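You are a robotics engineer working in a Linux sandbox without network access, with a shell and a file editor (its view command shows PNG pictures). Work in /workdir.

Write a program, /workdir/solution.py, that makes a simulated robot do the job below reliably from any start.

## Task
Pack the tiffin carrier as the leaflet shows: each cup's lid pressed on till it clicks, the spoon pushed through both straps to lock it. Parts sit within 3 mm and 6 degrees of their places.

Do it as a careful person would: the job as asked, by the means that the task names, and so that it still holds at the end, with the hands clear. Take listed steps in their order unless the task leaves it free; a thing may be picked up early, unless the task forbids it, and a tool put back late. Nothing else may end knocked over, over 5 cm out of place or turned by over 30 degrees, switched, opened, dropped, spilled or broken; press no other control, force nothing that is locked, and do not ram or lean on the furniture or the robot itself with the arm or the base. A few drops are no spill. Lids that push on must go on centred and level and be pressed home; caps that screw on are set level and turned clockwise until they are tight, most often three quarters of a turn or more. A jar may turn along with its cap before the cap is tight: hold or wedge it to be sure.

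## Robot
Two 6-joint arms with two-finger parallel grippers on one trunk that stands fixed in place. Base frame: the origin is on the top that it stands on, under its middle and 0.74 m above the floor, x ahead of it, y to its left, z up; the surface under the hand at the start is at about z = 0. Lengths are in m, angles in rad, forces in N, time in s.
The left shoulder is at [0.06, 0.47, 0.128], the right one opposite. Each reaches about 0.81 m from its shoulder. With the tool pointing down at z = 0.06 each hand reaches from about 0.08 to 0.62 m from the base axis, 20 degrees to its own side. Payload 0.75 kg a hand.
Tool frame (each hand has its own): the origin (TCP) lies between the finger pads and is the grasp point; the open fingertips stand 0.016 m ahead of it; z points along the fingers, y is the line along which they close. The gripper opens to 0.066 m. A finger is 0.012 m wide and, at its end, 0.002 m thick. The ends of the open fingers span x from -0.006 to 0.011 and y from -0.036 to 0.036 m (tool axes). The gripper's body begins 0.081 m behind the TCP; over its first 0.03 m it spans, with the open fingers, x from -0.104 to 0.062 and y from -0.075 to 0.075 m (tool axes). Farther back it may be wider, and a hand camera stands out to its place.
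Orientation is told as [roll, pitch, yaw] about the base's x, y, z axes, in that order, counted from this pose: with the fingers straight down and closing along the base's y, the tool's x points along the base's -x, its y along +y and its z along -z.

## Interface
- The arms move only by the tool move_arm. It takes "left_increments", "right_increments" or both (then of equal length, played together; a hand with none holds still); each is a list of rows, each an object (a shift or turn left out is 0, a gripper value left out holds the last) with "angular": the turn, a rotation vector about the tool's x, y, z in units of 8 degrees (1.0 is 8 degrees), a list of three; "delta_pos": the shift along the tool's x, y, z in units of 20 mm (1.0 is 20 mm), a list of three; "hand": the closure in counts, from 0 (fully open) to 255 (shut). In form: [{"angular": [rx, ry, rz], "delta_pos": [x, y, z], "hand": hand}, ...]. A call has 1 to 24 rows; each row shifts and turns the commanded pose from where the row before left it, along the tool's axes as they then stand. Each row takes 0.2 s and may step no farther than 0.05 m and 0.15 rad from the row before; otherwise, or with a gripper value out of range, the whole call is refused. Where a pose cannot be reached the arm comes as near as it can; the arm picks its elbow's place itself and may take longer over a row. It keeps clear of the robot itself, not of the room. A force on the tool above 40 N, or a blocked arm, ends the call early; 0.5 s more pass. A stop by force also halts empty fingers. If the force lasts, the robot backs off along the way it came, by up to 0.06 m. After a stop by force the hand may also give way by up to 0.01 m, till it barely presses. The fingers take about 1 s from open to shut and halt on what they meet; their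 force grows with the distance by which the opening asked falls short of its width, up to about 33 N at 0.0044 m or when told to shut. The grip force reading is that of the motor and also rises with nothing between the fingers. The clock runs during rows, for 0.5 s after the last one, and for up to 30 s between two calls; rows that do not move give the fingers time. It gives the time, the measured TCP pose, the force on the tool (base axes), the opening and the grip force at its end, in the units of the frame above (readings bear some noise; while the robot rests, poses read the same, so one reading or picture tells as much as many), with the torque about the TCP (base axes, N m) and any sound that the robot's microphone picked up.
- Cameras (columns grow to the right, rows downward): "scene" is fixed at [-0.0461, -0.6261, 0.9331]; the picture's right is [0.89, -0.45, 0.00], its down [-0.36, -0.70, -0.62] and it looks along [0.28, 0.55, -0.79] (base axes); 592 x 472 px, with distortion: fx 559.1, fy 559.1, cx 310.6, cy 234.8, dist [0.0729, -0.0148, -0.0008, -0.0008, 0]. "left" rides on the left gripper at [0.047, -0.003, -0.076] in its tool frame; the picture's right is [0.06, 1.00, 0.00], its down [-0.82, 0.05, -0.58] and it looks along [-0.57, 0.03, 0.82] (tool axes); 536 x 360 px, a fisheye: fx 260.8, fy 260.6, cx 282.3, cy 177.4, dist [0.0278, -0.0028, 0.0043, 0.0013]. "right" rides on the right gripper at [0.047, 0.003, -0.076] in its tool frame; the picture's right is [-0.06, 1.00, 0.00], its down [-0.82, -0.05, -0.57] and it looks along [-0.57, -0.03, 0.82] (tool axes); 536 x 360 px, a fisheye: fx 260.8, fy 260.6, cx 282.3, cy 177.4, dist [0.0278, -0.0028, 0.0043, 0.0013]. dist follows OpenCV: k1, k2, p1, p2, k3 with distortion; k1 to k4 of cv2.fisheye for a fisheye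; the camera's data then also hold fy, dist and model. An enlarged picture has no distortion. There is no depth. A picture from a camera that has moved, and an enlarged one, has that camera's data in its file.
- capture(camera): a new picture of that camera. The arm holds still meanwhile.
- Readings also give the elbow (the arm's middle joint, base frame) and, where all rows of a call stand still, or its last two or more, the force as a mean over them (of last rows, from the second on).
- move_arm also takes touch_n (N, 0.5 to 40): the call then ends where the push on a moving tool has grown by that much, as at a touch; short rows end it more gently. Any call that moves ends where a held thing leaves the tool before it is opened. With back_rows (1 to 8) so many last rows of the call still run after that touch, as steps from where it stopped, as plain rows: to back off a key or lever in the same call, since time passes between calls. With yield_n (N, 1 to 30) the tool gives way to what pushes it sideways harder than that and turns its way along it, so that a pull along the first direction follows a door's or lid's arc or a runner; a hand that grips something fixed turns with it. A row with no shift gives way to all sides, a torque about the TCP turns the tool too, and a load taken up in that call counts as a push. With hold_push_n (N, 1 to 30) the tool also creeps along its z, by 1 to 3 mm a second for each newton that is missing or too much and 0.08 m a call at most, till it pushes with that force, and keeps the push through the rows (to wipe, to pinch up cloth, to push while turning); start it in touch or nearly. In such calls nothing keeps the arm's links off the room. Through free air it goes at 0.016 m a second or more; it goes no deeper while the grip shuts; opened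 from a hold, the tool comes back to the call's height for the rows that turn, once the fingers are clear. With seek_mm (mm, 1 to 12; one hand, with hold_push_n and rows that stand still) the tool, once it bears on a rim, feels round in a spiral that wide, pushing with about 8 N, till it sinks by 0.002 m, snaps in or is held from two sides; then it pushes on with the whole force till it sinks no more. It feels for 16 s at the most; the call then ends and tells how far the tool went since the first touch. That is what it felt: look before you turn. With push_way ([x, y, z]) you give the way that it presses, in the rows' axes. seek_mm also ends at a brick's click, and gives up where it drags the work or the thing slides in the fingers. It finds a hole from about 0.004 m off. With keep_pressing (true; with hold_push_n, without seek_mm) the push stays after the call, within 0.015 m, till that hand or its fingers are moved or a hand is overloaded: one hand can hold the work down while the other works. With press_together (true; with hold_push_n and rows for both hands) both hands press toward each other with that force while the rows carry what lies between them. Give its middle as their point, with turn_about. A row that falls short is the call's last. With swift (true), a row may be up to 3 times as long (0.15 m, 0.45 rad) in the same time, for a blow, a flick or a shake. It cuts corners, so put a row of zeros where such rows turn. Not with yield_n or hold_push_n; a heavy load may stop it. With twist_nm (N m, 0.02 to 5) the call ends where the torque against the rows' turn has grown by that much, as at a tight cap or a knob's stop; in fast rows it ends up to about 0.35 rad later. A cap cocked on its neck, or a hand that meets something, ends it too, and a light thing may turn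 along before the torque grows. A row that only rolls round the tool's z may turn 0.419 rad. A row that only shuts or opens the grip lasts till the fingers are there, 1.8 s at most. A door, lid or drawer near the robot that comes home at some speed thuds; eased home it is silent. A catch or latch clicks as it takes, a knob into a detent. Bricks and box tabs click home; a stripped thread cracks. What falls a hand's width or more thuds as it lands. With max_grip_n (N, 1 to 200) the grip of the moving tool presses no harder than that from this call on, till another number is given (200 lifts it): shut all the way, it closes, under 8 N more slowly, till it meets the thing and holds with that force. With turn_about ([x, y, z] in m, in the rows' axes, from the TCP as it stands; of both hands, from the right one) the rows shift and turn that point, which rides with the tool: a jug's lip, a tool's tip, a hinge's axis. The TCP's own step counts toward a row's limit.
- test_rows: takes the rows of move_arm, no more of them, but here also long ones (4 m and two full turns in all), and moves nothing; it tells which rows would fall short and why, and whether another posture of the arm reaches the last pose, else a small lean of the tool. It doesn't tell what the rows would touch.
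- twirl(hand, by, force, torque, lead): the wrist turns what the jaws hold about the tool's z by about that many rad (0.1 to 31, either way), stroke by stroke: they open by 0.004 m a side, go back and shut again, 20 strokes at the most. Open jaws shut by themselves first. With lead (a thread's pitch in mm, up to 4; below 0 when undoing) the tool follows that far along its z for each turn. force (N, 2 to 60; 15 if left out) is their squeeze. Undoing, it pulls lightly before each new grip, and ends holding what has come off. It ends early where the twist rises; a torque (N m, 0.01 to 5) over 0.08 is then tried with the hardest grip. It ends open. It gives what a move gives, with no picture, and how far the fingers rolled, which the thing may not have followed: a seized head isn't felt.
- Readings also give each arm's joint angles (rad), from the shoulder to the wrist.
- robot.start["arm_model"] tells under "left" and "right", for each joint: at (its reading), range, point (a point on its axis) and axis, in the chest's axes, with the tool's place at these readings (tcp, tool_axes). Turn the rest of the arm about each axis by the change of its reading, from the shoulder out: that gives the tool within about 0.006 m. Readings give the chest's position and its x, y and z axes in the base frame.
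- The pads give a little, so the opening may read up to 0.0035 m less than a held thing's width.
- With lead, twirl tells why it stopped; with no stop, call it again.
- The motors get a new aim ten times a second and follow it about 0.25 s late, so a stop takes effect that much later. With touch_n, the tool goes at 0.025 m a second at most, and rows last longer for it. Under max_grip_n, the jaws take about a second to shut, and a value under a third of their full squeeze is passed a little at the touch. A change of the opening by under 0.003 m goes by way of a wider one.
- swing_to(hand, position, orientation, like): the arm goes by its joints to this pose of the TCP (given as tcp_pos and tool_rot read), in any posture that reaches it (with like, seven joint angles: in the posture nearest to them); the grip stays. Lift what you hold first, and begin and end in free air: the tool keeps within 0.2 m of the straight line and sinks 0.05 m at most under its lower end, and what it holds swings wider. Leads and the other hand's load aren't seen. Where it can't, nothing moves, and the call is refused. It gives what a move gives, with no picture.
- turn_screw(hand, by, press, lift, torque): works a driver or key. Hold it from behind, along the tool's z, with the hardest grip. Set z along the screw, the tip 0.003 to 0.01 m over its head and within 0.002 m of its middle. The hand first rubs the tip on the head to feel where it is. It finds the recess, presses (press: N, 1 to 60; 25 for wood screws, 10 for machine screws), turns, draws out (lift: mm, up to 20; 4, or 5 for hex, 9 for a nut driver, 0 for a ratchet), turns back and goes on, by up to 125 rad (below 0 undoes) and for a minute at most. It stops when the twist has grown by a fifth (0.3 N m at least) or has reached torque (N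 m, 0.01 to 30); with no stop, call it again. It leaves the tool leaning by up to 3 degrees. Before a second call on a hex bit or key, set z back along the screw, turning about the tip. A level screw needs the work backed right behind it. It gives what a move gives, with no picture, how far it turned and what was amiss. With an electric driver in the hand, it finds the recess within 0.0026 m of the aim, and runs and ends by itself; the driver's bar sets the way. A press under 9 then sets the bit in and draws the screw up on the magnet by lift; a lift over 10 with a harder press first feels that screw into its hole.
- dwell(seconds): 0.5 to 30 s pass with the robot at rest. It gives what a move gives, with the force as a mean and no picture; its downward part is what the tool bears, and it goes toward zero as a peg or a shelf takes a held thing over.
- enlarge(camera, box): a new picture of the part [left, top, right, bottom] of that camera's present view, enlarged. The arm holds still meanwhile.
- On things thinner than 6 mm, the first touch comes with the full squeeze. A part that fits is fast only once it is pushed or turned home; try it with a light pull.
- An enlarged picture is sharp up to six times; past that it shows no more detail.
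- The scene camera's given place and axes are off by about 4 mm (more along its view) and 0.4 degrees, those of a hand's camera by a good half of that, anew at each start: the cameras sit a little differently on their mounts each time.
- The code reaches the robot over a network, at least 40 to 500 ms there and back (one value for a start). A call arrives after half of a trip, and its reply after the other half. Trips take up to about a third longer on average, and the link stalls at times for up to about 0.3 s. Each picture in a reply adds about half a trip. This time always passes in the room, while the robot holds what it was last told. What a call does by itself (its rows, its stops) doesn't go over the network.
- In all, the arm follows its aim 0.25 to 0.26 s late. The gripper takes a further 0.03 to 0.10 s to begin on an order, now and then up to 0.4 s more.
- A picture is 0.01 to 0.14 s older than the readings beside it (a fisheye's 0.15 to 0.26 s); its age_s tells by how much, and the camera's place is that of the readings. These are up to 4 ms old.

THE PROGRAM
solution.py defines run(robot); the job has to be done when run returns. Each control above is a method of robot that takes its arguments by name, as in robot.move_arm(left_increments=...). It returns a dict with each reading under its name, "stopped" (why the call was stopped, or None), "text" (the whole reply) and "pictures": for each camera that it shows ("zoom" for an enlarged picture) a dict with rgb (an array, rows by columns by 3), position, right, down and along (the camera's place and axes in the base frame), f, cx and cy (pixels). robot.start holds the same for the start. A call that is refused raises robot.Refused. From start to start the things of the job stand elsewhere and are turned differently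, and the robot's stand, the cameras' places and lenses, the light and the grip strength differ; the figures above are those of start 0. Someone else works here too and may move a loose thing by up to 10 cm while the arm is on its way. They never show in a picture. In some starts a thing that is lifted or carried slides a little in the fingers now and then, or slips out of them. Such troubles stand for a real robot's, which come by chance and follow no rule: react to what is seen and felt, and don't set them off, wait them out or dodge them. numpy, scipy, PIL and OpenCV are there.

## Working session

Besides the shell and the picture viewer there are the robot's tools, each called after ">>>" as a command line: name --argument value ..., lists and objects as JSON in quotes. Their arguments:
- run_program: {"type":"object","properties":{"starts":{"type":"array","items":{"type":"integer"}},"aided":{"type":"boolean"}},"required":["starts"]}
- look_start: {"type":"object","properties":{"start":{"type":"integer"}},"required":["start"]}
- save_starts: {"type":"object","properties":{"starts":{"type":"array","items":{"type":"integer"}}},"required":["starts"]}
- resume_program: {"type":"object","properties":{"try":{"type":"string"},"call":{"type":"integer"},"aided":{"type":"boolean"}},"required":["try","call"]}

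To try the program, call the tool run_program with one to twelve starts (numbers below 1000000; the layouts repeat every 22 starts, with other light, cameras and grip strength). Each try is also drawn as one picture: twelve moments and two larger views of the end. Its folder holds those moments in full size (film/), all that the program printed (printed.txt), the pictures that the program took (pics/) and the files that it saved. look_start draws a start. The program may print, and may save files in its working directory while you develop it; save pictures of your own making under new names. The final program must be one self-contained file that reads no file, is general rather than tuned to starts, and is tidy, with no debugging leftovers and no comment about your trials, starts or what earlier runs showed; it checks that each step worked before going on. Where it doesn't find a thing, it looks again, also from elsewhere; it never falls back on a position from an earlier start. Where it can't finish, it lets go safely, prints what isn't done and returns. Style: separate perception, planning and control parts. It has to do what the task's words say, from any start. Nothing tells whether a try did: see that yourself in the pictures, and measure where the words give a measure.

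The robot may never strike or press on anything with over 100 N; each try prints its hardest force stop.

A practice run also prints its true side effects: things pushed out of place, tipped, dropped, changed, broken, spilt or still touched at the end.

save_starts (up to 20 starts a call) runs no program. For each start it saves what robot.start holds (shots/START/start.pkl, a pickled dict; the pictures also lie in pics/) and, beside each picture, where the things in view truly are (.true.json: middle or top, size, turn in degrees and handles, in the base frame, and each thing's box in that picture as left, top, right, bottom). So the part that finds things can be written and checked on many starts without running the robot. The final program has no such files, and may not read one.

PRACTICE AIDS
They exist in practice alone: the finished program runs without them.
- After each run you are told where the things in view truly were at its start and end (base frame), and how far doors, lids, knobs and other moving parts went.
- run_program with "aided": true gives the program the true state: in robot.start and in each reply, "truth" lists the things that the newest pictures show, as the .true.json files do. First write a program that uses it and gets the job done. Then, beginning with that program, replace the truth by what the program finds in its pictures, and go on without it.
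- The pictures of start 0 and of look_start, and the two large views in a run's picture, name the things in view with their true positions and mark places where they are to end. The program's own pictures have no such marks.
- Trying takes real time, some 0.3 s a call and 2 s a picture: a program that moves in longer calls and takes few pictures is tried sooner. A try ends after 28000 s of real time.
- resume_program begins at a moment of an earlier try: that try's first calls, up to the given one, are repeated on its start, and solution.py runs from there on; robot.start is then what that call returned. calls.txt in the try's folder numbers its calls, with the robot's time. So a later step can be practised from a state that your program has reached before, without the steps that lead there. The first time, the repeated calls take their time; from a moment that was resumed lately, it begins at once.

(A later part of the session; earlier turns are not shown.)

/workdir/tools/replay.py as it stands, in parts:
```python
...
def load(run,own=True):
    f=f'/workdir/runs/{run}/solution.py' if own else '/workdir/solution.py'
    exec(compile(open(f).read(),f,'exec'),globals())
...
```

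```bash
cd /workdir && grep -v "see .* \(lid\|pickle\|chutney\|leaflet\|cover\|spoon\|empty\)" runs/013_start17/dev.txt | cut -c1-170 | sed -n 12,64p
```

```text
 19    35 == plan rice tier at [159. 137.] by left cost 1.8/0.8 w 3 lean -12 cpu 0
 21    45   mv r [  60 -880  309] miss [ 0.2  0.1 -1.2] dq [ 0.3  0.8  3.   0.5 -0.1  1. ] F [0.1, 0.0, -0.2]
 23    51   mv l [ 96 131 135] miss [ 0.1 -0.9 -1. ] dq [-2.7  4.2 -1.   5.  -2.9 -3.3] F [0.9, 1.1, -3.1]
 24    52   grip 66.0 -> 66.0 0.1
 25    52    fit left mount n 196 q 0.77 sur 1 [ 0.  -0.1 -0.3  1.5  2.8  0.7]
 25    52    fit left align n 552 q 0.81 sur 4 [  6.4  -1.8   7.6 -17.7 -10.5   0.9]
 25    52    see left rice tier True n 126 q 91/91 sur 1 [-0.2  0.2 -1. ] [-0.1 -0.2  0. ] err [-2.4  1.  -0. ] yaw 0.1 tilt 0.0/0
 26    54   mv l [ 97 131  93] miss [ 0.8 -0.5 -0.1] dq [ 4.4  2.6 -2.7 -5.3  1.3  4.2] F [1.2, -1.9, -2.5]
 27    54    see left rice tier True n 201 q 90/91 sur 8 [-0.   1.6  1.2] [-0.1 -0.1  0. ] err [-2.6  1.   0. ] yaw 0.1 tilt 0.0/0
 28    57   mv l [ 96 131  69] miss [-0.1 -0.4 -0.4] dq [-0.9  3.3 -2.7  1.1  1.8  2.7] F [0.7, -2.9, -1.3]
 29    58   mv l [ 96 132  66] miss [-0.2  0.1  0. ] dq [-1.7 -2.6  3.8  2.6 -5.5 -6.5] F [0.4, 2.2, -1.8]
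 30    59   grip 0.0 -> 3.4 22.1
 31    61   mv l [ 95 132 102] miss [-0.3  0.7 -4.3] dq [-1.4  9.8  3.1  1.6 -2.3 -2.6] F [-1.0, -3.3, -5.5]
 32    61    see left rice tier True n 200 q 86 sur 2 [-0.6  0.8  2.8] [ 0.8 -0.5  0.1] err [-1.9  0.9  0.7] yaw 1.3 tilt 11.4/12
 32    61    see left rice tier True n 200 q 86 sur 2 [-0.6  0.8  2.8] [ 0.8 -0.5  0.1] err [-1.9  0.9  0.7] yaw 1.3 tilt 11.4/12
 33    63   mv l [ 95 132 119] miss [-0.2 -0.5 -2.8] dq [-1.  10.1 -2.3  0.4  0.9 -0.7] F [-0.5, -1.4, -8.2]
 34    68   mv l [321  69 308] miss [-0.6 -1.  -2.2] dq [-3.2  3.6  1.5  2.3  0.3 -5.7] F [0.3, -0.8, -4.4]
 36    68    see left rice tier True n 195 q 81 sur 0 [-0.2  0.   0.5] [ 0.1  0.1 -0. ] err [-7.2  4.4  3.3] yaw 2.0 tilt 11.1/12
 36    68    see left rice tier True n 195 q 81 sur 0 [-0.2  0.   0.5] [ 0.1  0.1 -0. ] err [-7.2  4.4  3.3] yaw 2.0 tilt 11.1/12
 36    68    see scene frame True n 477 q 80/80 sur 0 [-0.  -0.1  0. ] [-0. -0. -0.] err [-2.2 -2.4 -0.3] yaw 0.0 tilt 0.0/0
 36    68    see scene rice tier True n 212 q 83/80 sur 9 [ 5.5 -3.2 -2.5] [ 0.4 -0.   1.5] err [-2.6  1.8  0.7] yaw 3.5 tilt 11.1/12
 36    68   AT rice tier True [  0.4   8.3 222.3] [10.7 -2.9  3.8] 
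 37    71   !! move_arm stopped in row 6 (left hand): the held thing left the tool; the commanded pose is now the measured one ['heard: thud', 'stopped in row 6 (left han
 37    71 ** SETBACK the arm stopped: stopped in row 6 (left hand): the held thing left the tool; the commanded pose is now the measured one
 38    72   grip 0.0 -> 0.0 17.8
 38    72 ** SETBACK it has slipped out of the fingers
 42    79   mv l [299 471 313] miss [-1.4  0.5  3.5] dq [ 11.8  -4.4  -8.1 -12.2   7.6   7.6] F [3.4, -0.8, 3.6]
 51    79    see scene frame False n 566 q 38 sur 5 [-0.6  0.3  0. ] [-0.  -0.1  0.2] err [ 0.9 -6.1 -0.3] yaw 2.0 tilt 0.0/0
 52    83   mv l [298 470 312] miss [-1.5 -0.5  2.1] dq [  7.7  -6.3  -1.9 -12.3   3.    3.1] F [-3.1, 0.4, -5.5]
 53    85   grip 66.0 -> 66.0 0.0
 54    85    fit left mount n 196 q 0.76 sur 1 [-0.  -0.  -0.2 -3.  -0.1  1.3]
 54    85    fit left align n 436 q 0.66 sur 2 [ 1.4 -0.4 -1.9  1.3  3.2 -1.2]
 56    94   mv r [ 280 -462  311] miss [ 0.4 -1.8  1.2] dq [-15.5  -2.8  -2.8   8.3  -3.6 -10.2] F [-1.5, 0.7, -4.7]
 57    94    fit right mount n 198 q 0.79 sur 1 [ 0.   0.1 -0.2 -2.8  0.9  0.4]
 57    94    fit right align n 961 q 0.61 sur 0 [ 0.4 -0.4 -0.3  0.5 -0.3  0.3]
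 57    94    see right frame False n 290 q 30 sur 3 [ 0.4 -0.2 -0.3] [-0.1  0.  -0.1] err [ 0.9 -5.9 -0.3] yaw 2.0 tilt 0.0/0
 58    98   mv r [ 360 -331  313] miss [ 0.2 -1.3  2.8] dq [-5.  -1.6 -8.2  2.   5.3 -9.1] F [0.3, 0.5, 1.2]
 59    98    fit right mount n 198 q 0.79 sur 0 [ 0.1  0.   0.1 -0.4  2.  -0.7]
 59    98    fit right align n 804 q 0.65 sur 3 [-1.3  0.5  0.  -8.9 -0.4  0.7]
 61   106   mv l [240 269 315] miss [ 0.1 -1.4  5.1] dq [ -0.2  -0.  -18.8  -3.3   5.4  -2. ] F [2.2, -2.4, 2.5]
 62   106    fit left mount n 196 q 0.72 sur 0 [-0.   0.   0.   1.8  1.6  1.4]
 62   106    fit left align n 1055 q 0.63 sur 6 [-3.   0.3  0.  -8.   7.5  1.9]
 62   106    see left frame True n 76 q 67 sur 5 [-0.7  1.4 -1.2] [ 0.2  0.1 -0.1] err [ 0.6 -5.7 -0.3] yaw 2.0 tilt 0.0/0
 63   110   mv l [361 250 315] miss [0.9 0.1 4.6] dq [  3.7   3.  -19.8  -3.7  10.    1.7] F [5.6, -3.2, 5.6]
 64   110    fit left mount n 196 q 0.79 sur 1 [-0.   0.  -0.  -0.6  3.5  1.1]
 64   110    fit left align n 1146 q 0.49 sur 34 [ 1.7 -4.1 -5.8  0.9  5.4 -3.7]
 64   110    see left frame False n 233 q 30 sur 3 [ 0.4  0.9 -0.2] [-0.   0.1 -0.1] err [ 0.5 -5.1 -0.3] yaw 2.1 tilt 0.0/0
 66   118   mv l [251 449 312] miss [ 0.8 -0.8  1.9] dq [  6.8   2.3  -6.8 -11.6   2.5   1.1] F [4.6, -1.0, 5.9]
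 67   118    fit left mount n 196 q 0.77 sur 1 [-0.1 -0.1 -0.1 -1.7 -3.1  0. ]
 67   118    fit left align n 359 q 0.70 sur 3 [-0.1  1.3 -0.2  2.3 -3.6 -5.5]
 68   122   mv l [299 469 312] miss [-1.3 -0.8  1.7] dq [  4.7  -4.5  -1.8 -10.1   3.5   3.6] F [3.5, 0.3, 2.9]
 69   124   grip 5.0 -> 4.8 0.0
 70   124    fit left mount n 189 q 0.81 sur 6 [-0.2 -0.2 -0.3  5.3 -3.6  2.6]
```

View /workdir/runs/013_start17/film.png

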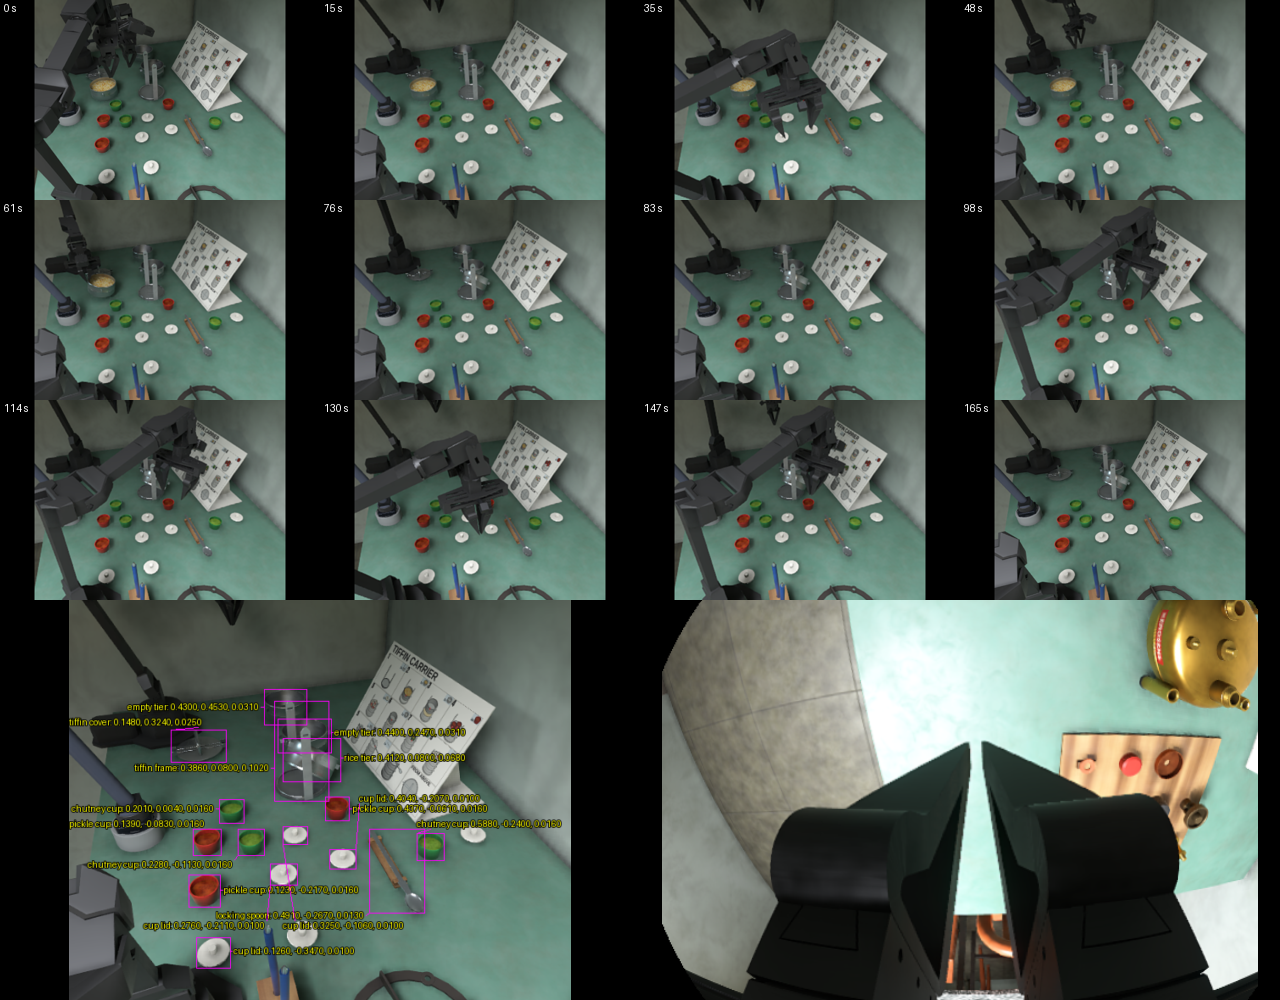

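```bash
cd /workdir && export OMP_NUM_THREADS=1 OPENBLAS_NUM_THREADS=1; for d in runs/0*/dev.txt; do echo $d $(grep "grip 0.0" $d | awk '{print $6"/"$7}' | head -9); done | awk 'NF>1'; python3 - <<'E'
import pickle
s,log=pickle.load(open('/workdir/runs/013_start17/log.pkl','rb'))
print([(i+1,d['left_grip_width'],d['left_grasp_force'],d['left_wrist_torque']) for i,(n,k,d) in enumerate(log[:38]) if i>27 and 'left_force' in d])
s,log=pickle.load(open('/workdir/runs/013_start0/log.pkl','rb'))
print([(i+1,d['left_grip_width'],d['left_wrist_torque']) for i,(n,k,d) in enumerate(log[:58]) if i>37 and 'left_force' in d])
print([k for k in s if k not in('pictures',)])
E
grep -n "==\|SETBACK\|  AT" runs/013_start12/dev.txt | cut -d: -f2 | cut -c1-110 | sed -n 1,62p
```

```text
runs/010_start10/dev.txt 3.4/32.5 3.1/32.9 3.1/32.8 3.4/32.6 12.4/33.6 2.8/33.1 8.1/32.8
runs/010_start13/dev.txt 3.4/25.6 3.1/25.2 3.2/25.3 3.2/25.1
runs/010_start5/dev.txt 3.2/33.2 3.0/32.6 3.2/33.2 3.5/32.9 12.2/32.5 3.0/33.4 8.1/33.3
runs/010_start7/dev.txt 3.3/33.3
runs/013_start0/dev.txt 3.3/33.6 3.4/32.7 3.6/33.0 3.6/32.7 3.3/33.2 3.7/32.8 3.4/33.0 3.9/33.4 3.9/33.1
runs/013_start12/dev.txt 3.4/25.9 3.1/25.8 3.1/26.0 3.1/26.0 3.1/26.0 2.9/25.9 12.5/26.2 8.3/25.7 0.0/20.8
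runs/013_start17/dev.txt 3.4/22.1 0.0/17.8
runs/013_start3/dev.txt 3.4/33.4 2.8/33.4 2.0/33.1 2.9/33.2 12.4/33.1 8.2/32.7 11.9/32.7 0.0/25.7 0.0/23.5
[(29, 0.0177, 0.1, [-0.18, 0.02, 0.0]), (30, 0.0034, 22.1, [-0.36, 0.03, 0.01]), (31, 0.0051, 22.2, [0.29, 0.21, -0.05]), (33, 0.0051, 21.6, [-0.29, 0.15, 0.02]), (34, 0.0068, 21.7, [-0.03, 0.11, 0.07]), (37, 0.0, 17.5, [-0.16, -0.27, -0.09]), (38, 0.0, 17.8, [-0.2, -0.23, 0.01])]
[(39, 0.0033, [0.11, -0.07, 0.0]), (40, 0.0033, [0.48, 0.0, 0.02]), (42, 0.0034, [0.12, -0.25, 0.01]), (45, 0.0034, [0.19, -0.19, 0.06]), (48, 0.0034, [-0.03, -0.2, 0.02]), (51, 0.0034, [0.13, -0.27, 0.01]), (54, 0.0034, [0.02, -0.21, 0.01]), (57, 0.0034, [0.19, -0.14, 0.01])]
['stopped', 'text', 'time', 'left_tcp_pos', 'left_tool_rot', 'left_force', 'left_wrist_torque', 'left_grip_width', 'left_grasp_force', 'left_joint angles', 'left_elbow', 'right_tcp_pos', 'right_tool_rot', 'right_force', 'right_wrist_torque', 'right_grip_width', 'right_grasp_force', 'right_joint angles', 'right_elbow', 'chest position', 'chest axes', 'truth', 'arm_model']
 19    33 == missing []
 19    33 == plan rice tier at [256. 533.] by left cost 0.4/0.0 w 3 lean 0 cpu 0
 27    50 ** SETBACK it is not where it was
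 29    50 == plan rice tier at [258. 588.] by left cost 0.4/0.0 w 3 lean 0 cpu 0
 44    77   AT rice tier True [  1.6   1.5 240.8] [ 1.4  1.4 -0.3] 
 47    80   AT rice tier True [  1.4  -0.1 204. ] [ 0.1 -0.3 -0.4] 
 50    83   AT rice tier True [  0.8   0.4 194. ] [ 0.1 -0.3 -0. ] 
 53    86   AT rice tier True [  3.7   1.7 187.7] [ 0.8 -4.7 -0.2] 
 56    89   AT rice tier True [  0.6  -0.8 193. ] [-1.  -0.3 -0.7] 
 59    91   AT rice tier True [  4.5   1.5 186.9] [ 0.7 -5.   0.3] 
 62    95   AT rice tier True [  1.5  -0.9 192.1] [-1.3 -0.5  0.5] 
 66    99   AT rice tier True [  0.4  -0.2 186.2] [-0.1  0.1 -0.1] 
 69   102   AT rice tier True [  0.3   0.  161.1] [-0.  -0.  -0.1] 
 72   105   AT rice tier True [  0.3   0.3 149.6] [0.1 0.1 0.1] 
 75   108   AT rice tier True [ -0.   -0.4 130.6] [-0.1  0.1 -0.1] 
 78   112   AT rice tier True [ 1.1 -1.2 68.7] [-1.3 -0.2 -0.9] 
 82   118   AT rice tier True [-0.5  0.3  6.6] [-0.   0.2 -0.1] 
 85   121   AT rice tier True [ 0.1  0.  -0.6] [-0.1 -0.   0.1] 
 91   127   AT rice tier True [-0.7 -0.6 -0.4] [-0.5  0.2  0.7] 
 91   127 == plan empty tier at [451. 542.] by left cost 0.4/0.0 w 3 lean -0 cpu 0
 97   142 ** SETBACK it has been moved
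 97   142 == plan empty tier at [449. 541.] by left cost 0.3/0.0 w 3 lean 0 cpu 0
100   146 ** SETBACK it has been moved
100   146 == plan empty tier at [450. 542.] by left cost 0.4/0.0 w 3 lean -0 cpu 0
116   172   AT empty tier True [  1.6  -0.4 189.5] [0.2 0.3 1.4] 
119   175   AT empty tier True [  0.1  -0.4 150. ] [ 0.3 -0.1  0. ] 
122   178   AT empty tier True [  0.6  -0.9 138.2] [0.  0.1 0.1] 
125   181   AT empty tier True [ -5.5   1.1 129.5] [ 0.1  0.  -0. ] 
128   184   AT empty tier True [ -3.4  -0.5 136.9] [ 0.5  0.8 -1.6] 
131   186   AT empty tier True [  1.5  -0.3 150.9] [-0.3 -0.2  0.7] 
135   191   AT empty tier True [  0.9  -0.9 137.9] [-0.5 -0.1  0.1] 
138   193   AT empty tier True [  1.   -2.  132.7] [-1.3 -4.7  0.8] 
141   196   AT empty tier True [  4.1  -2.3 138. ] [ 0.5 -0.1  0.2] 
144   199   AT empty tier True [  1.5   0.7 148.8] [0.4 0.  0.4] 
147   202   AT empty tier True [ -0.6  -0.3 137.6] [ 0.1  0.2 -0.1] 
150   205   AT empty tier True [  0.3  -0.2 128.9] [ 0.1  0.  -0. ] 
153   208   AT empty tier True [ -2.9   1.7 106.3] [-0.  -0.1  1.3] 
156   211   AT empty tier True [  2.2  -1.  129.8] [-0.1  0.3 -1.7] 
159   214   AT empty tier True [  1.8  -0.6 138.5] [ 0.2 -0.1  0.3] 
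162   217   AT empty tier True [  3.2  -0.4 131.7] [-1.1 -5.1 -0.2] 
165   220   AT empty tier True [  0.6   0.4 137.8] [ 0.3 -0.2  0. ] 
168   223   AT empty tier True [ -2.1  -0.5 130.2] [0.1 0.  3.1] 
171   226   AT empty tier True [  3.4   0.3 138.1] [ 0.3  0.  -2.5] 
172   228 ** SETBACK it does not go in
175   229   AT empty tier True [ -1.4  -0.2 150.3] [ 0.2  0.1 -2.4] 
179   234   AT empty tier True [  1.3  -0.  137.7] [0.  0.1 2.4] 
183   239   AT empty tier True [  0.1  -0.6 129.4] [-0.  -0.2  0.2] 
186   242   AT empty tier True [  0.1  -0.7 106.8] [-0.1 -0.1 -0. ] 
189   245   AT empty tier True [ 0.4 -0.1 93.2] [0.  0.  0.2] 
192   248   AT empty tier True [ 0.1 -0.3 74.6] [0.1 0.  0. ] 
195   252   AT empty tier True [-0.2  0.3 15.4] [0.1 0.2 0.2] 
198   254   AT empty tier True [ 0.4 -0.8  7.9] [-0.2 -0.2 -0. ] 
201   257   AT empty tier True [ 0.4 -0.3  0.5] [-0.2 -0.2  0.1] 
207   264   AT empty tier True [ 0.6 -0.9  0. ] [ 0.8 -0.7 -1.5] 
207   264 == plan empty tier at [549. 719.] by left cost 0.9/0.8 w 3 lean -12 cpu 0
226   299   AT empty tier True [  1.1  -0.7 130.1] [0.  0.  0.1] 
229   303   AT empty tier True [ 0.2  0.5 94.5] [ 0.1 -0.  -0.5] 
232   306   AT empty tier True [-0.1  0.1 82.5] [-0.2  0.   0.5] 
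235   308   AT empty tier True [ 4.4  0.8 74. ] [ 1.1 -7.4  1.7] 
238   312   AT empty tier True [ 1.8 -0.1 80.1] [-0.9 -0.8 -1.3] 
242   317   AT empty tier True [ 4.7  1.1 74.8] [ 0.8 -5.5  0.7] 
245   320   AT empty tier True [ 1.6 -0.4 80.5] [-0.6 -0.3 -0.5] 
```

```bash
cd /workdir && ls && wc -l src/*.py tools/* exp/* && cat src/00_head.py src/10_shapes.py src/20_robot.py
```

```text
__pycache__
exp
pics
runs
shots
solution.py
src
start0
tools
v
     139 src/00_head.py
     196 src/10_shapes.py
     155 src/20_robot.py
     263 src/30_vision.py
     267 src/40_world.py
     163 src/50_finder.py
     100 src/55_tracker.py
     345 src/60_planning.py
     129 src/70_control.py
     272 src/80_job.py
       5 tools/build.sh
      79 tools/dev.py
      58 tools/fake.py
      17 tools/lib.py
      16 tools/mont.py
      63 tools/replay.py
       3 tools/sub.py
      17 tools/surveys.py
      16 tools/worlds.py
      14 exp/an1.py
      10 exp/an2.py
      14 exp/an3.py
      20 exp/an4.py
      17 exp/an5.py
      34 exp/base.py
      23 exp/cam.py
      53 exp/e1.py
      13 exp/e2.py
      30 exp/errm.py
      43 exp/errm2.py
      31 exp/f1.py
      17 exp/f2.py
      15 exp/f3.py
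      11 exp/f4.py
      29 exp/f5.py
      27 exp/f6.py
      16 exp/f7.py
      14 exp/f8.py
      29 exp/f9.py
      40 exp/fing.py
       2 exp/full.py
   19873 exp/geo.pkl
      48 exp/geo.py
      20 exp/geo1.py
      19 exp/geo2.py
      13 exp/geo3.py
      18 exp/kin.py
    4800 exp/obs.pkl
     173 exp/pnp.pkl
      53 exp/pnp.py
      15 exp/short.py
   27837 total
"""Packs a tiffin carrier: three tiers, six lidded cups, the cover and the locking spoon.

Models      shapes of the parts and of the robot, and the arms' kinematics
Perception  fits those shapes to the edges in pictures; one Kalman filter holds the
            poses of the parts and the calibration errors of the arms and cameras
Planning    grasps, set-down spots and collision-free paths
Control     follows joint paths while making up for the joints' friction
Job         the leaflet's steps, each of them checked before the next
"""
import itertools
from collections import namedtuple
from contextlib import suppress
from functools import lru_cache

import cv2
import numpy as np
from scipy.linalg import block_diag
from scipy.spatial import ConvexHull, cKDTree

MM = 1e-3
DEG = np.pi / 180
UP = np.array([0.0, 0.0, 1.0])
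HANDS = ("left", "right")


class Setback(Exception):
    """A step did not work out this time."""


class Unfinished(Exception):
    """The job cannot go on."""


# ======================================================================================
# Models: poses
# ======================================================================================

def rot_x(angle):
    c, s = np.cos(angle), np.sin(angle)
    return np.array([[1, 0, 0], [0, c, -s], [0, s, c]])


def rot_y(angle):
    c, s = np.cos(angle), np.sin(angle)
    return np.array([[c, 0, s], [0, 1, 0], [-s, 0, c]])


def rot_z(angle):
    c, s = np.cos(angle), np.sin(angle)
    return np.array([[c, -s, 0], [s, c, 0], [0, 0, 1]])


def rot_of(vector):
    return cv2.Rodrigues(np.asarray(vector, float))[0]


def vector_of(rot):
    sine = np.array([rot[2, 1] - rot[1, 2], rot[0, 2] - rot[2, 0], rot[1, 0] - rot[0, 1]]) / 2
    return sine if np.trace(rot) > 2.99999 else cv2.Rodrigues(rot)[0].ravel()


def pose(position=(0, 0, 0), rot=None):
    result = np.eye(4)
    result[:3, 3] = position
    if rot is not None:
        result[:3, :3] = rot
    return result


def inverse(t):
    return pose(-t[:3, 3] @ t[:3, :3], t[:3, :3].T)


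def carry(t, points):
    return np.asarray(points) @ t[:3, :3].T + t[:3, 3]


def nudged(t, delta):
    """The pose shifted by delta[:3] and turned about its own origin by delta[3:]."""
    return pose(t[:3, 3] + delta[:3], rot_of(delta[3:]) @ t[:3, :3])


def difference(t, reference):
    """The delta that nudges the reference onto t."""
    return np.r_[t[:3, 3] - reference[:3, 3], vector_of(t[:3, :3] @ reference[:3, :3].T)]


def raised(t, height):
    return pose(UP * height) @ t


def yaw_of(t):
    return np.arctan2(t[1, 0], t[0, 0])


def tilt_of(t):
    return np.arccos(np.clip(t[2, 2], -1, 1))


def levelled(t, height=None):
    """The pose turned upright by the shortest way, at the given height if there is one."""
    axis = np.cross(t[:3, 2], UP)
    rot = rot_of(axis / (norm(axis) + 1e-12) * tilt_of(t)) @ t[:3, :3]
    return pose([t[0, 3], t[1, 3], t[2, 3] if height is None else height], rot)


def lever(offset):
    """Maps a delta about one origin to the same motion about an origin at this offset."""
    result = np.eye(6)
    x, y, z = offset
    result[:3, 3:] = [[0, z, -y], [-z, 0, x], [y, -x, 0]]
    return result


def norm(vectors):
    return np.linalg.norm(vectors, axis=-1)


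def unit(vectors):
    return vectors / (norm(vectors)[..., None] + 1e-12)


def wrapped(angle):
    return (angle + np.pi) % (2 * np.pi) - np.pi


def deviation(place, goal, points, direction=UP):
    """How far these points are from where the goal would have them: across a direction and along it."""
    shifts = carry(place, points) - carry(goal, points)
    along = shifts @ direction
    return np.array([norm(shifts - np.outer(along, direction)).max(), abs(along).max()])


def spread(across, height, tilt, turn):
    """Covariance of a delta from its standard deviations in mm and degrees."""
    return np.diag(np.square([across * MM, across * MM, height * MM,
                              tilt * DEG, tilt * DEG, turn * DEG]))


# ======================================================================================
# Models: shapes (given in mm, kept in m)
#
# An edge sample is four vectors: its point, its tangent and the normals of the two
# faces that meet there.
# ======================================================================================

class Hull:
    """A convex solid. Only the edges of drawn solids are looked for in pictures."""

    def __init__(self, corners, drawn=True):
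        corners = np.array(corners, float) * MM
        hull = ConvexHull(corners)
        self.drawn = drawn
        self.planes = np.unique(hull.equations.round(7), axis=0)
        normals = hull.equations[:, :3]
        self.ridges = np.array([
            [*corners[np.delete(hull.simplices[i], k)], normals[i], normals[j]]
            for i, neighbours in enumerate(hull.neighbors) for k, j in enumerate(neighbours)
            if j > i and normals[i] @ normals[j] < 0.9999])

    def distance(self, points):
        return (points @ self.planes[:, :3].T + self.planes[:, 3]).max(axis=1)

    def hides(self, eye, points, margin):
        outside = self.planes[:, :3] @ eye + self.planes[:, 3] - margin
        rate = (points - eye) @ self.planes[:, :3].T + 1e-15
        crossing = -outside / rate
        enter = np.where(rate < 0, crossing, 0).max(axis=1, initial=0)
        leave = np.where(rate > 0, crossing, 1).min(axis=1, initial=1)
        return enter < leave

    def edges(self, step, eye=None):
        counts = np.maximum(1, norm(self.ridges[:, 1] - self.ridges[:, 0]) // step).astype(int)
        samples = np.repeat(self.ridges, counts, axis=0)
        share = np.concatenate([(np.arange(n) + 0.5) / n for n in counts])
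        along = samples[:, 1] - samples[:, 0]
        samples[:, 0] += along * share[:, None]
        samples[:, 1] = unit(along)
        return samples


class Tube:
    """An upright ring or disc; its outside may taper to another radius at the foot."""

    def __init__(self, inner, outer, low, high, foot=None, drawn=True):
        self.inner, self.outer, self.low, self.high = np.array([inner, outer, low, high]) * MM
        self.foot = self.outer if foot is None else foot * MM
        self.drawn = drawn

    def radius_at(self, height):
        return np.interp(height, [self.low, self.high], [self.foot, self.outer])

    def distance(self, points):
        radius, height = np.hypot(points[:, 0], points[:, 1]), points[:, 2]
        across = radius - self.radius_at(height)
        if self.inner:
            across = np.maximum(across, self.inner - radius)
        along = np.maximum(self.low - height, height - self.high)
        return np.where((across > 0) & (along > 0), np.hypot(across, along),
                        np.maximum(across, along))

    def hides(self, eye, points, margin):
        rays = points - eye + 1e-15
        ends = (np.array([[self.low - margin], [self.high + margin]]) - eye[2]) / rays[:, 2]
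        enter, leave = np.clip(np.sort(ends, axis=0), 0, 1)
        nearest = np.clip(-rays[:, :2] @ eye[:2] / norm(rays[:, :2]) ** 2, enter, leave)
        spots = eye + rays * np.array([enter, nearest, leave])[..., None]
        radii = norm(spots[..., :2])
        meets = (enter < leave) & (radii < self.radius_at(spots[..., 2]) + margin).any(axis=0)
        return meets & (radii.max(axis=0) > self.inner - margin) if self.inner else meets

    def edges(self, step, eye=None):
        circles = [(self.outer, self.high, 1, 1), (self.foot, self.low, -1, 1)]
        if self.inner:
            circles.append((self.inner, self.high, 1, -1))
        samples = []
        for radius, height, facing, outward in circles:
            angles = np.linspace(0, 2 * np.pi, int(2 * np.pi * radius / step) + 4, endpoint=False)
            radial = np.c_[np.cos(angles), np.sin(angles), 0 * angles]
            samples.append(np.stack([radial * radius + UP * height, np.cross(UP, radial),
                                     0 * radial + UP * facing, radial * outward], axis=1))
        if eye is not None and norm(eye[:2]) > self.outer:
            for side in (-1, 1):
                bearing = np.arctan2(eye[1], eye[0]) + side * np.arccos(self.outer / norm(eye[:2]))
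                radial, tangent, _ = rot_z(bearing).T
                flank = unit(radial * (self.outer - self.foot) + UP * (self.high - self.low))
                samples += [[[radial * self.radius_at(z) + UP * z, flank,
                              unit(radial + tangent), unit(radial - tangent)]]
                            for z in np.arange(self.low + step, self.high - step, step)]
        return np.concatenate(samples)


class Shape:
    """A rigid union of solids."""

    def __init__(self, *solids):
        self.solids = solids
        self.skin = np.concatenate([solid.edges(4 * MM)[:, 0] for solid in solids])
        self.low, self.high = self.skin.min(axis=0) - 2 * MM, self.skin.max(axis=0) + 2 * MM
        self.centre = (self.low + self.high) / 2
        self.radius = norm(self.skin - self.centre).max() + 2 * MM

    def gap_to(self, points, limit):
        """The least distance to these points, or the limit if that is less."""
        near = points[((points > self.low - limit) & (points < self.high + limit)).all(axis=1)]
        if not len(near):
            return limit
        return min(limit, *(solid.distance(near).min() for solid in self.solids))

    def hides(self, eye, points, margin):
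        """Which points the shape, grown by the margin, hides from the eye."""
        hidden = np.zeros(len(points), bool)
        near = norm(np.cross(unit(points - eye), self.centre - eye)) < self.radius + margin
        if near.any():
            for solid in self.solids:
                if solid.distance(eye[None])[0] > margin + 2 * MM:
                    hidden[near] |= solid.hides(eye, points[near], margin)
        return hidden

    def outline(self, eye, step, creases, solids=None):
        """The edge samples that the eye sees; sharp edges inside the contour are optional."""
        samples = np.concatenate([s.edges(step, eye) for s in solids or self.solids if s.drawn])
        to_eye = unit(eye - samples[:, 0])
        facing = np.einsum("nij,nj->ni", samples[:, 2:], to_eye) > 0
        seen = facing[:, 0] != facing[:, 1]
        if creases:
            seen |= facing.all(axis=1) & ((samples[:, 2] * samples[:, 3]).sum(axis=1) < 0.5)
        samples = samples[seen & (abs((samples[:, 1] * to_eye).sum(axis=1)) < 0.98)]
        return samples[~self.hides(eye, samples[:, 0], -0.3 * MM)]


def box(xs, ys, zs, drawn=True):
    return Hull(list(itertools.product(xs, ys, zs)), drawn)


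def ring(radius):
    return [(radius * np.cos(a), radius * np.sin(a)) for a in np.arange(10) * np.pi / 5]


def lugs(zs):
    return [box((sx * 62, sx * 74), (sy * 12, sy * 15), zs) for sx in (-1, 1) for sy in (-1, 1)]


def strap(side):
    xs = (side * 66, side * 69)
    profile = [(11, 3), (11, 193.5), (4, 203.3)]
    slot = box(xs, (-6.8, 6.8), (181, 187.3))
    return Hull([(x, sy * y, z) for x in xs for y, z in profile for sy in (-1, 1)]), slot


def tier(*filling):
    return Shape(Tube(61.5, 63.9, 6.2, 62), Tube(0, 61.5, 0, 6, foot=58, drawn=False),
                 *lugs((40.5, 52.3)), *filling)


def cover():
    bar = Hull([(u, y, 46 + v) for u, v in ring(3.5) for y in (-35, 35)])
    legs = [Hull([(u, y + v, z) for u, v in ring(3.5) for z in (9, 40)]) for y in (-38.3, 38.3)]
    rails = [box((-50, 50), (side * 6.7, side * 9.2), (8, 10.7)) for side in (-1, 1)]
    return Shape(Tube(0, 64, 7.3, 9), Tube(0, 60, 0, 7.3, drawn=False), bar, *legs, *rails,
                 *lugs((8, 19)))


def spoon():
    def blade(*stations):
        return Hull([(x, side * y, z) for x, y in stations for side in (-1, 1) for z in (-0.6, 0.6)])
    sections = (1, 0.6), (0.99, -0.4), (0.7, -3.4), (0.25, -5.6)
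    bowl = Hull([(96.3 + 23.4 * size * np.cos(a), 16 * size * np.sin(a), z)
                 for a in np.arange(28) * np.pi / 14 for size, z in sections])
    return Shape(blade((-119, 1.8), (-110, 5), (41, 5)), blade((41, 8.6), (75, 5.2)), bowl)


CUP = Shape(Tube(24.8, 27.3, 2, 32, foot=24.4), Tube(0, 24.2, 0, 21.6, drawn=False))
ROD = Shape(Tube(0, 12, 0, 205), box((-8, 8), (-8, 8), (0, 200)), Tube(0, 42, 0, 46))
SPOON_REST = Shape(box((-95, 45), (-14, 14), (0, 4)), box((-93, -83), (-13.5, 13.5), (3, 15)),
                   box((31, 41), (-13.5, 13.5), (3, 15)))
SHAPES = {
    "frame": Shape(Tube(0, 68.8, 0, 5.2), Tube(61.5, 64.5, 5, 9.3), *strap(1), *strap(-1)),
    "rice tier": tier(Tube(0, 61.5, 3, 47, drawn=False)),
    "empty tier": tier(),
    "pickle cup": CUP,
    "chutney cup": CUP,
    "lid": Shape(Tube(0, 26.8, 4.8, 8.8), Tube(0, 24.5, 0, 5, drawn=False), Tube(0, 6.1, 8.5, 20.4)),
    "cover": cover(),
    "spoon": spoon(),
    "leaflet": Shape(Hull([(x + thick, y, z) for x, z in ((0, 0), (148, 260)) for y in (-208, 208)
                           for thick in (0, 2)]), box((0, 189), (-208, 208), (0, 1))),
}
ROUND = ("pickle cup", "chutney cup", "lid")
KIT = {"frame": 1, "rice tier": 1, "empty tier": 2, "pickle cup": 3, "chutney cup": 3, "lid": 6,
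       "cover": 1, "spoon": 1, "leaflet": 1}
WEIGHTS = {"rice tier": 2.0, "empty tier": 1.0, "pickle cup": 0.3, "chutney cup": 0.3, "lid": 0.1,
           "cover": 0.7, "spoon": 0.3}


# ======================================================================================
# Models: the robot
#
# Joint vectors hold waist, shoulder, elbow, forearm roll, wrist pitch and wrist roll,
# with the right arm's signs for both arms.
# ======================================================================================

UPPER_ARM, UPPER_ARM_BEND, FOREARM, HAND_LENGTH = 0.3059, 0.1961, 0.3, 0.1998
JOINT_LOW = np.array([-3.05, -1.81, 0.035, -3.05, -1.83, -3.05])
JOINT_HIGH = np.array([3.05, 1.22, 3.10, 3.05, 2.19, 3.05])
TOOL_DOWN = np.diag([-1.0, 1.0, -1.0])
PAD, PAD_RADIUS = np.array([3.1, 0, 11]) * MM, 5 * MM
FULL_OPENING = 66 * MM


def finger(side):
    """A finger, in tool axes but with y counted from its pad."""
    def slab(*sections, drawn):
        return Hull([(x, side * y, z) for z, xs, ys in sections for x in xs for y in ys], drawn)
    return Shape(slab((16, (-1.9, 8.1), (0, 1.7)), (-34, (-17.8, 18.8), (4, 21.1)), drawn=True),
                 slab((-31, (-20, 19), (4, 23)), (-47, (-25, 30), (5, 26)),
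                      (-62, (-28, 30), (6, 26)), (-77, (-20, 22), (6, 26)), drawn=False))


FINGERS = {side: finger(side) for side in (-1, 1)}
PALM = Shape(box((-24, 27), (-76, 76), (-110, -76)), box((20, 62), (-13, 13), (-97, -71)),
             box((-116, -30), (-26, 26), (-142, -94)), box((-42, 30), (-32, 32), (-225, -85)))
UPPER_ARM_SHAPE = Shape(box((-15, 15), (-23, 23), (100, 320)), box((-22, 85), (-45, 45), (265, 330)))
FOREARM_SHAPE = Shape(box((-28, 28), (-40, 40), (-25, 325)))
ARM_BASE = Shape(Tube(0, 48, 0, 150), Tube(0, 70, 0, 80), Tube(0, 108, 0, 14),
                 box((-200, 0), (-50, 50), (0, 50)))
HEAD_POLE = Shape(Tube(0, 52, 0, 45), Tube(0, 42, 0, 90), box((-185, -75), (-70, 90), (560, 730)),
                  Hull([(x + u, v, z) for u, v in ring(20) for x, z in ((5, 90), (-158, 565))]))


def link_poses(joints):
    """Upper arm, forearm and tool, seen from the shoulder."""
    upper = rot_z(joints[0]) @ rot_y(joints[1])
    fore = upper @ rot_y(joints[2])
    tool = fore @ rot_z(joints[3]) @ rot_y(joints[4]) @ rot_z(joints[5])
    elbow = upper @ rot_y(UPPER_ARM_BEND)[:, 2] * UPPER_ARM
    tcp = elbow + fore[:, 2] * FOREARM + tool[:, 2] * HAND_LENGTH
    return pose(rot=upper), pose(elbow, fore), pose(tcp, tool)


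def joints_for(tool):
    """The elbow-up joints for a tool pose seen from the shoulder; stretched if too far."""
    wrist = tool[:3, 3] - tool[:3, 2] * HAND_LENGTH
    waist = np.arctan2(wrist[1], wrist[0])
    cosine = (wrist @ wrist - UPPER_ARM ** 2 - FOREARM ** 2) / (2 * UPPER_ARM * FOREARM)
    bend = np.arccos(np.clip(cosine, -1, 1))
    lean = (np.arctan2(norm(wrist[:2]), wrist[2])
            - np.arctan2(FOREARM * np.sin(bend), UPPER_ARM + FOREARM * np.cos(bend)))
    m = (rot_z(waist) @ rot_y(lean + bend)).T @ tool[:3, :3]
    return np.array([waist, lean - UPPER_ARM_BEND, bend + UPPER_ARM_BEND,
                     np.arctan2(m[1, 2], m[0, 2]), np.arccos(np.clip(m[2, 2], -1, 1)),
                     np.arctan2(m[2, 1], -m[2, 0])])


def joint_torques(joints, forces):
    """The torques from forces that act on the given links (0 to 2) at the given points."""
    upper, fore, tool = link_poses(joints)
    wrist = carry(fore, UP * FOREARM)
    axes = np.array([UP, upper[:3, 1], upper[:3, 1], fore[:3, 2],
                     fore[:3, :3] @ rot_z(joints[3])[:, 1], tool[:3, 2]])
    origins = np.array([0 * UP, 0 * UP, fore[:3, 3], wrist, wrist, wrist])
    torques = np.zeros(6)
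    for link, point, force in forces:
        count = (2, 3, 6)[link]
        arms = carry((upper, fore, tool)[link], point) - origins
        torques[:count] += (np.cross(arms, force) * axes).sum(axis=1)[:count]
    return torques


def gravity_torques(joints):
    return joint_torques(joints, [(0, [0.03, 0, 0.15], -7.8 * UP), (1, [0, 0, 0.15], -7.4 * UP),
                                  (2, [0, 0, -0.12], -7.4 * UP)])


class Limb:
    """An arm as the program knows it: its readings and the errors found in them.

    The errors are joint offsets, the joints' sag under gravity and the shoulder's delta.
    """

    DOUBT = np.diag(np.square([0.03] * 6 + [1e-6, 0.002, 0.003, 0.015, 0.015, 1e-6]
                              + [0.005] * 3 + [0.01] * 3))

    def __init__(self, name, start):
        self.name = name
        self.shoulder = pose(np.add(start["chest position"], start["arm_model"][name]["point"][1]))
        self.errors = np.zeros(len(self.DOUBT))
        self.read(start)

    def read(self, reply):
        roll, pitch, yaw = reply[self.name + "_tool_rot"]
        rot = rot_z(yaw) @ rot_y(pitch) @ rot_x(roll) @ TOOL_DOWN
        self.read_pose(pose(reply[self.name + "_tcp_pos"], rot))
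        self.opening = reply[self.name + "_grip_width"]

    def read_pose(self, tool):
        self.joints = joints_for(inverse(self.shoulder) @ tool)

    def reckoned(self, joints):
        """The tool pose that the robot itself reckons from these readings."""
        return self.shoulder @ link_poses(joints)[2]

    def slack(self, joints):
        return self.errors[:6] + self.errors[6:12] * cached_gravity(tuple(joints.round(2)))

    def links(self, joints=None):
        joints = self.joints if joints is None else joints
        shoulder = nudged(self.shoulder, self.errors[12:])
        return [shoulder @ link for link in link_poses(joints + self.slack(joints))]

    def pose(self, joints=None):
        """Where the tool truly is at these readings."""
        return self.links(joints)[2]

    def true_joints(self, tool):
        return joints_for(inverse(nudged(self.shoulder, self.errors[12:])) @ tool)

    def solve(self, tool):
        """The readings at which the tool truly has this pose, if it is within reach."""
        true = self.true_joints(tool)
        return true - self.slack(true - self.slack(true))

    def shapes(self, joints=None, opening=None):
        """Upper arm, forearm, palm and the two fingers, with their poses."""
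        upper, fore, tool = self.links(joints)
        half = (self.opening if opening is None else opening) / 2
        return [(UPPER_ARM_SHAPE, upper), (FOREARM_SHAPE, fore), (PALM, tool),
                *((shape, tool @ pose([0, side * half, 0])) for side, shape in FINGERS.items())]

    def base(self):
        return ARM_BASE, levelled(self.shoulder, 0)

    def correct(self, change):
        self.errors = self.errors + change

    def sensitivity(self):
        """How the delta of the tool's pose depends on the errors."""
        errors, reference, columns = self.errors, self.pose(), []
        for change in np.eye(len(errors)) * 1e-5:
            self.errors = errors + change
            columns.append(difference(self.pose(), reference) / 1e-5)
        self.errors = errors
        return np.array(columns).T


@lru_cache(maxsize=4096)
def cached_gravity(joints):
    return gravity_torques(np.array(joints))
```

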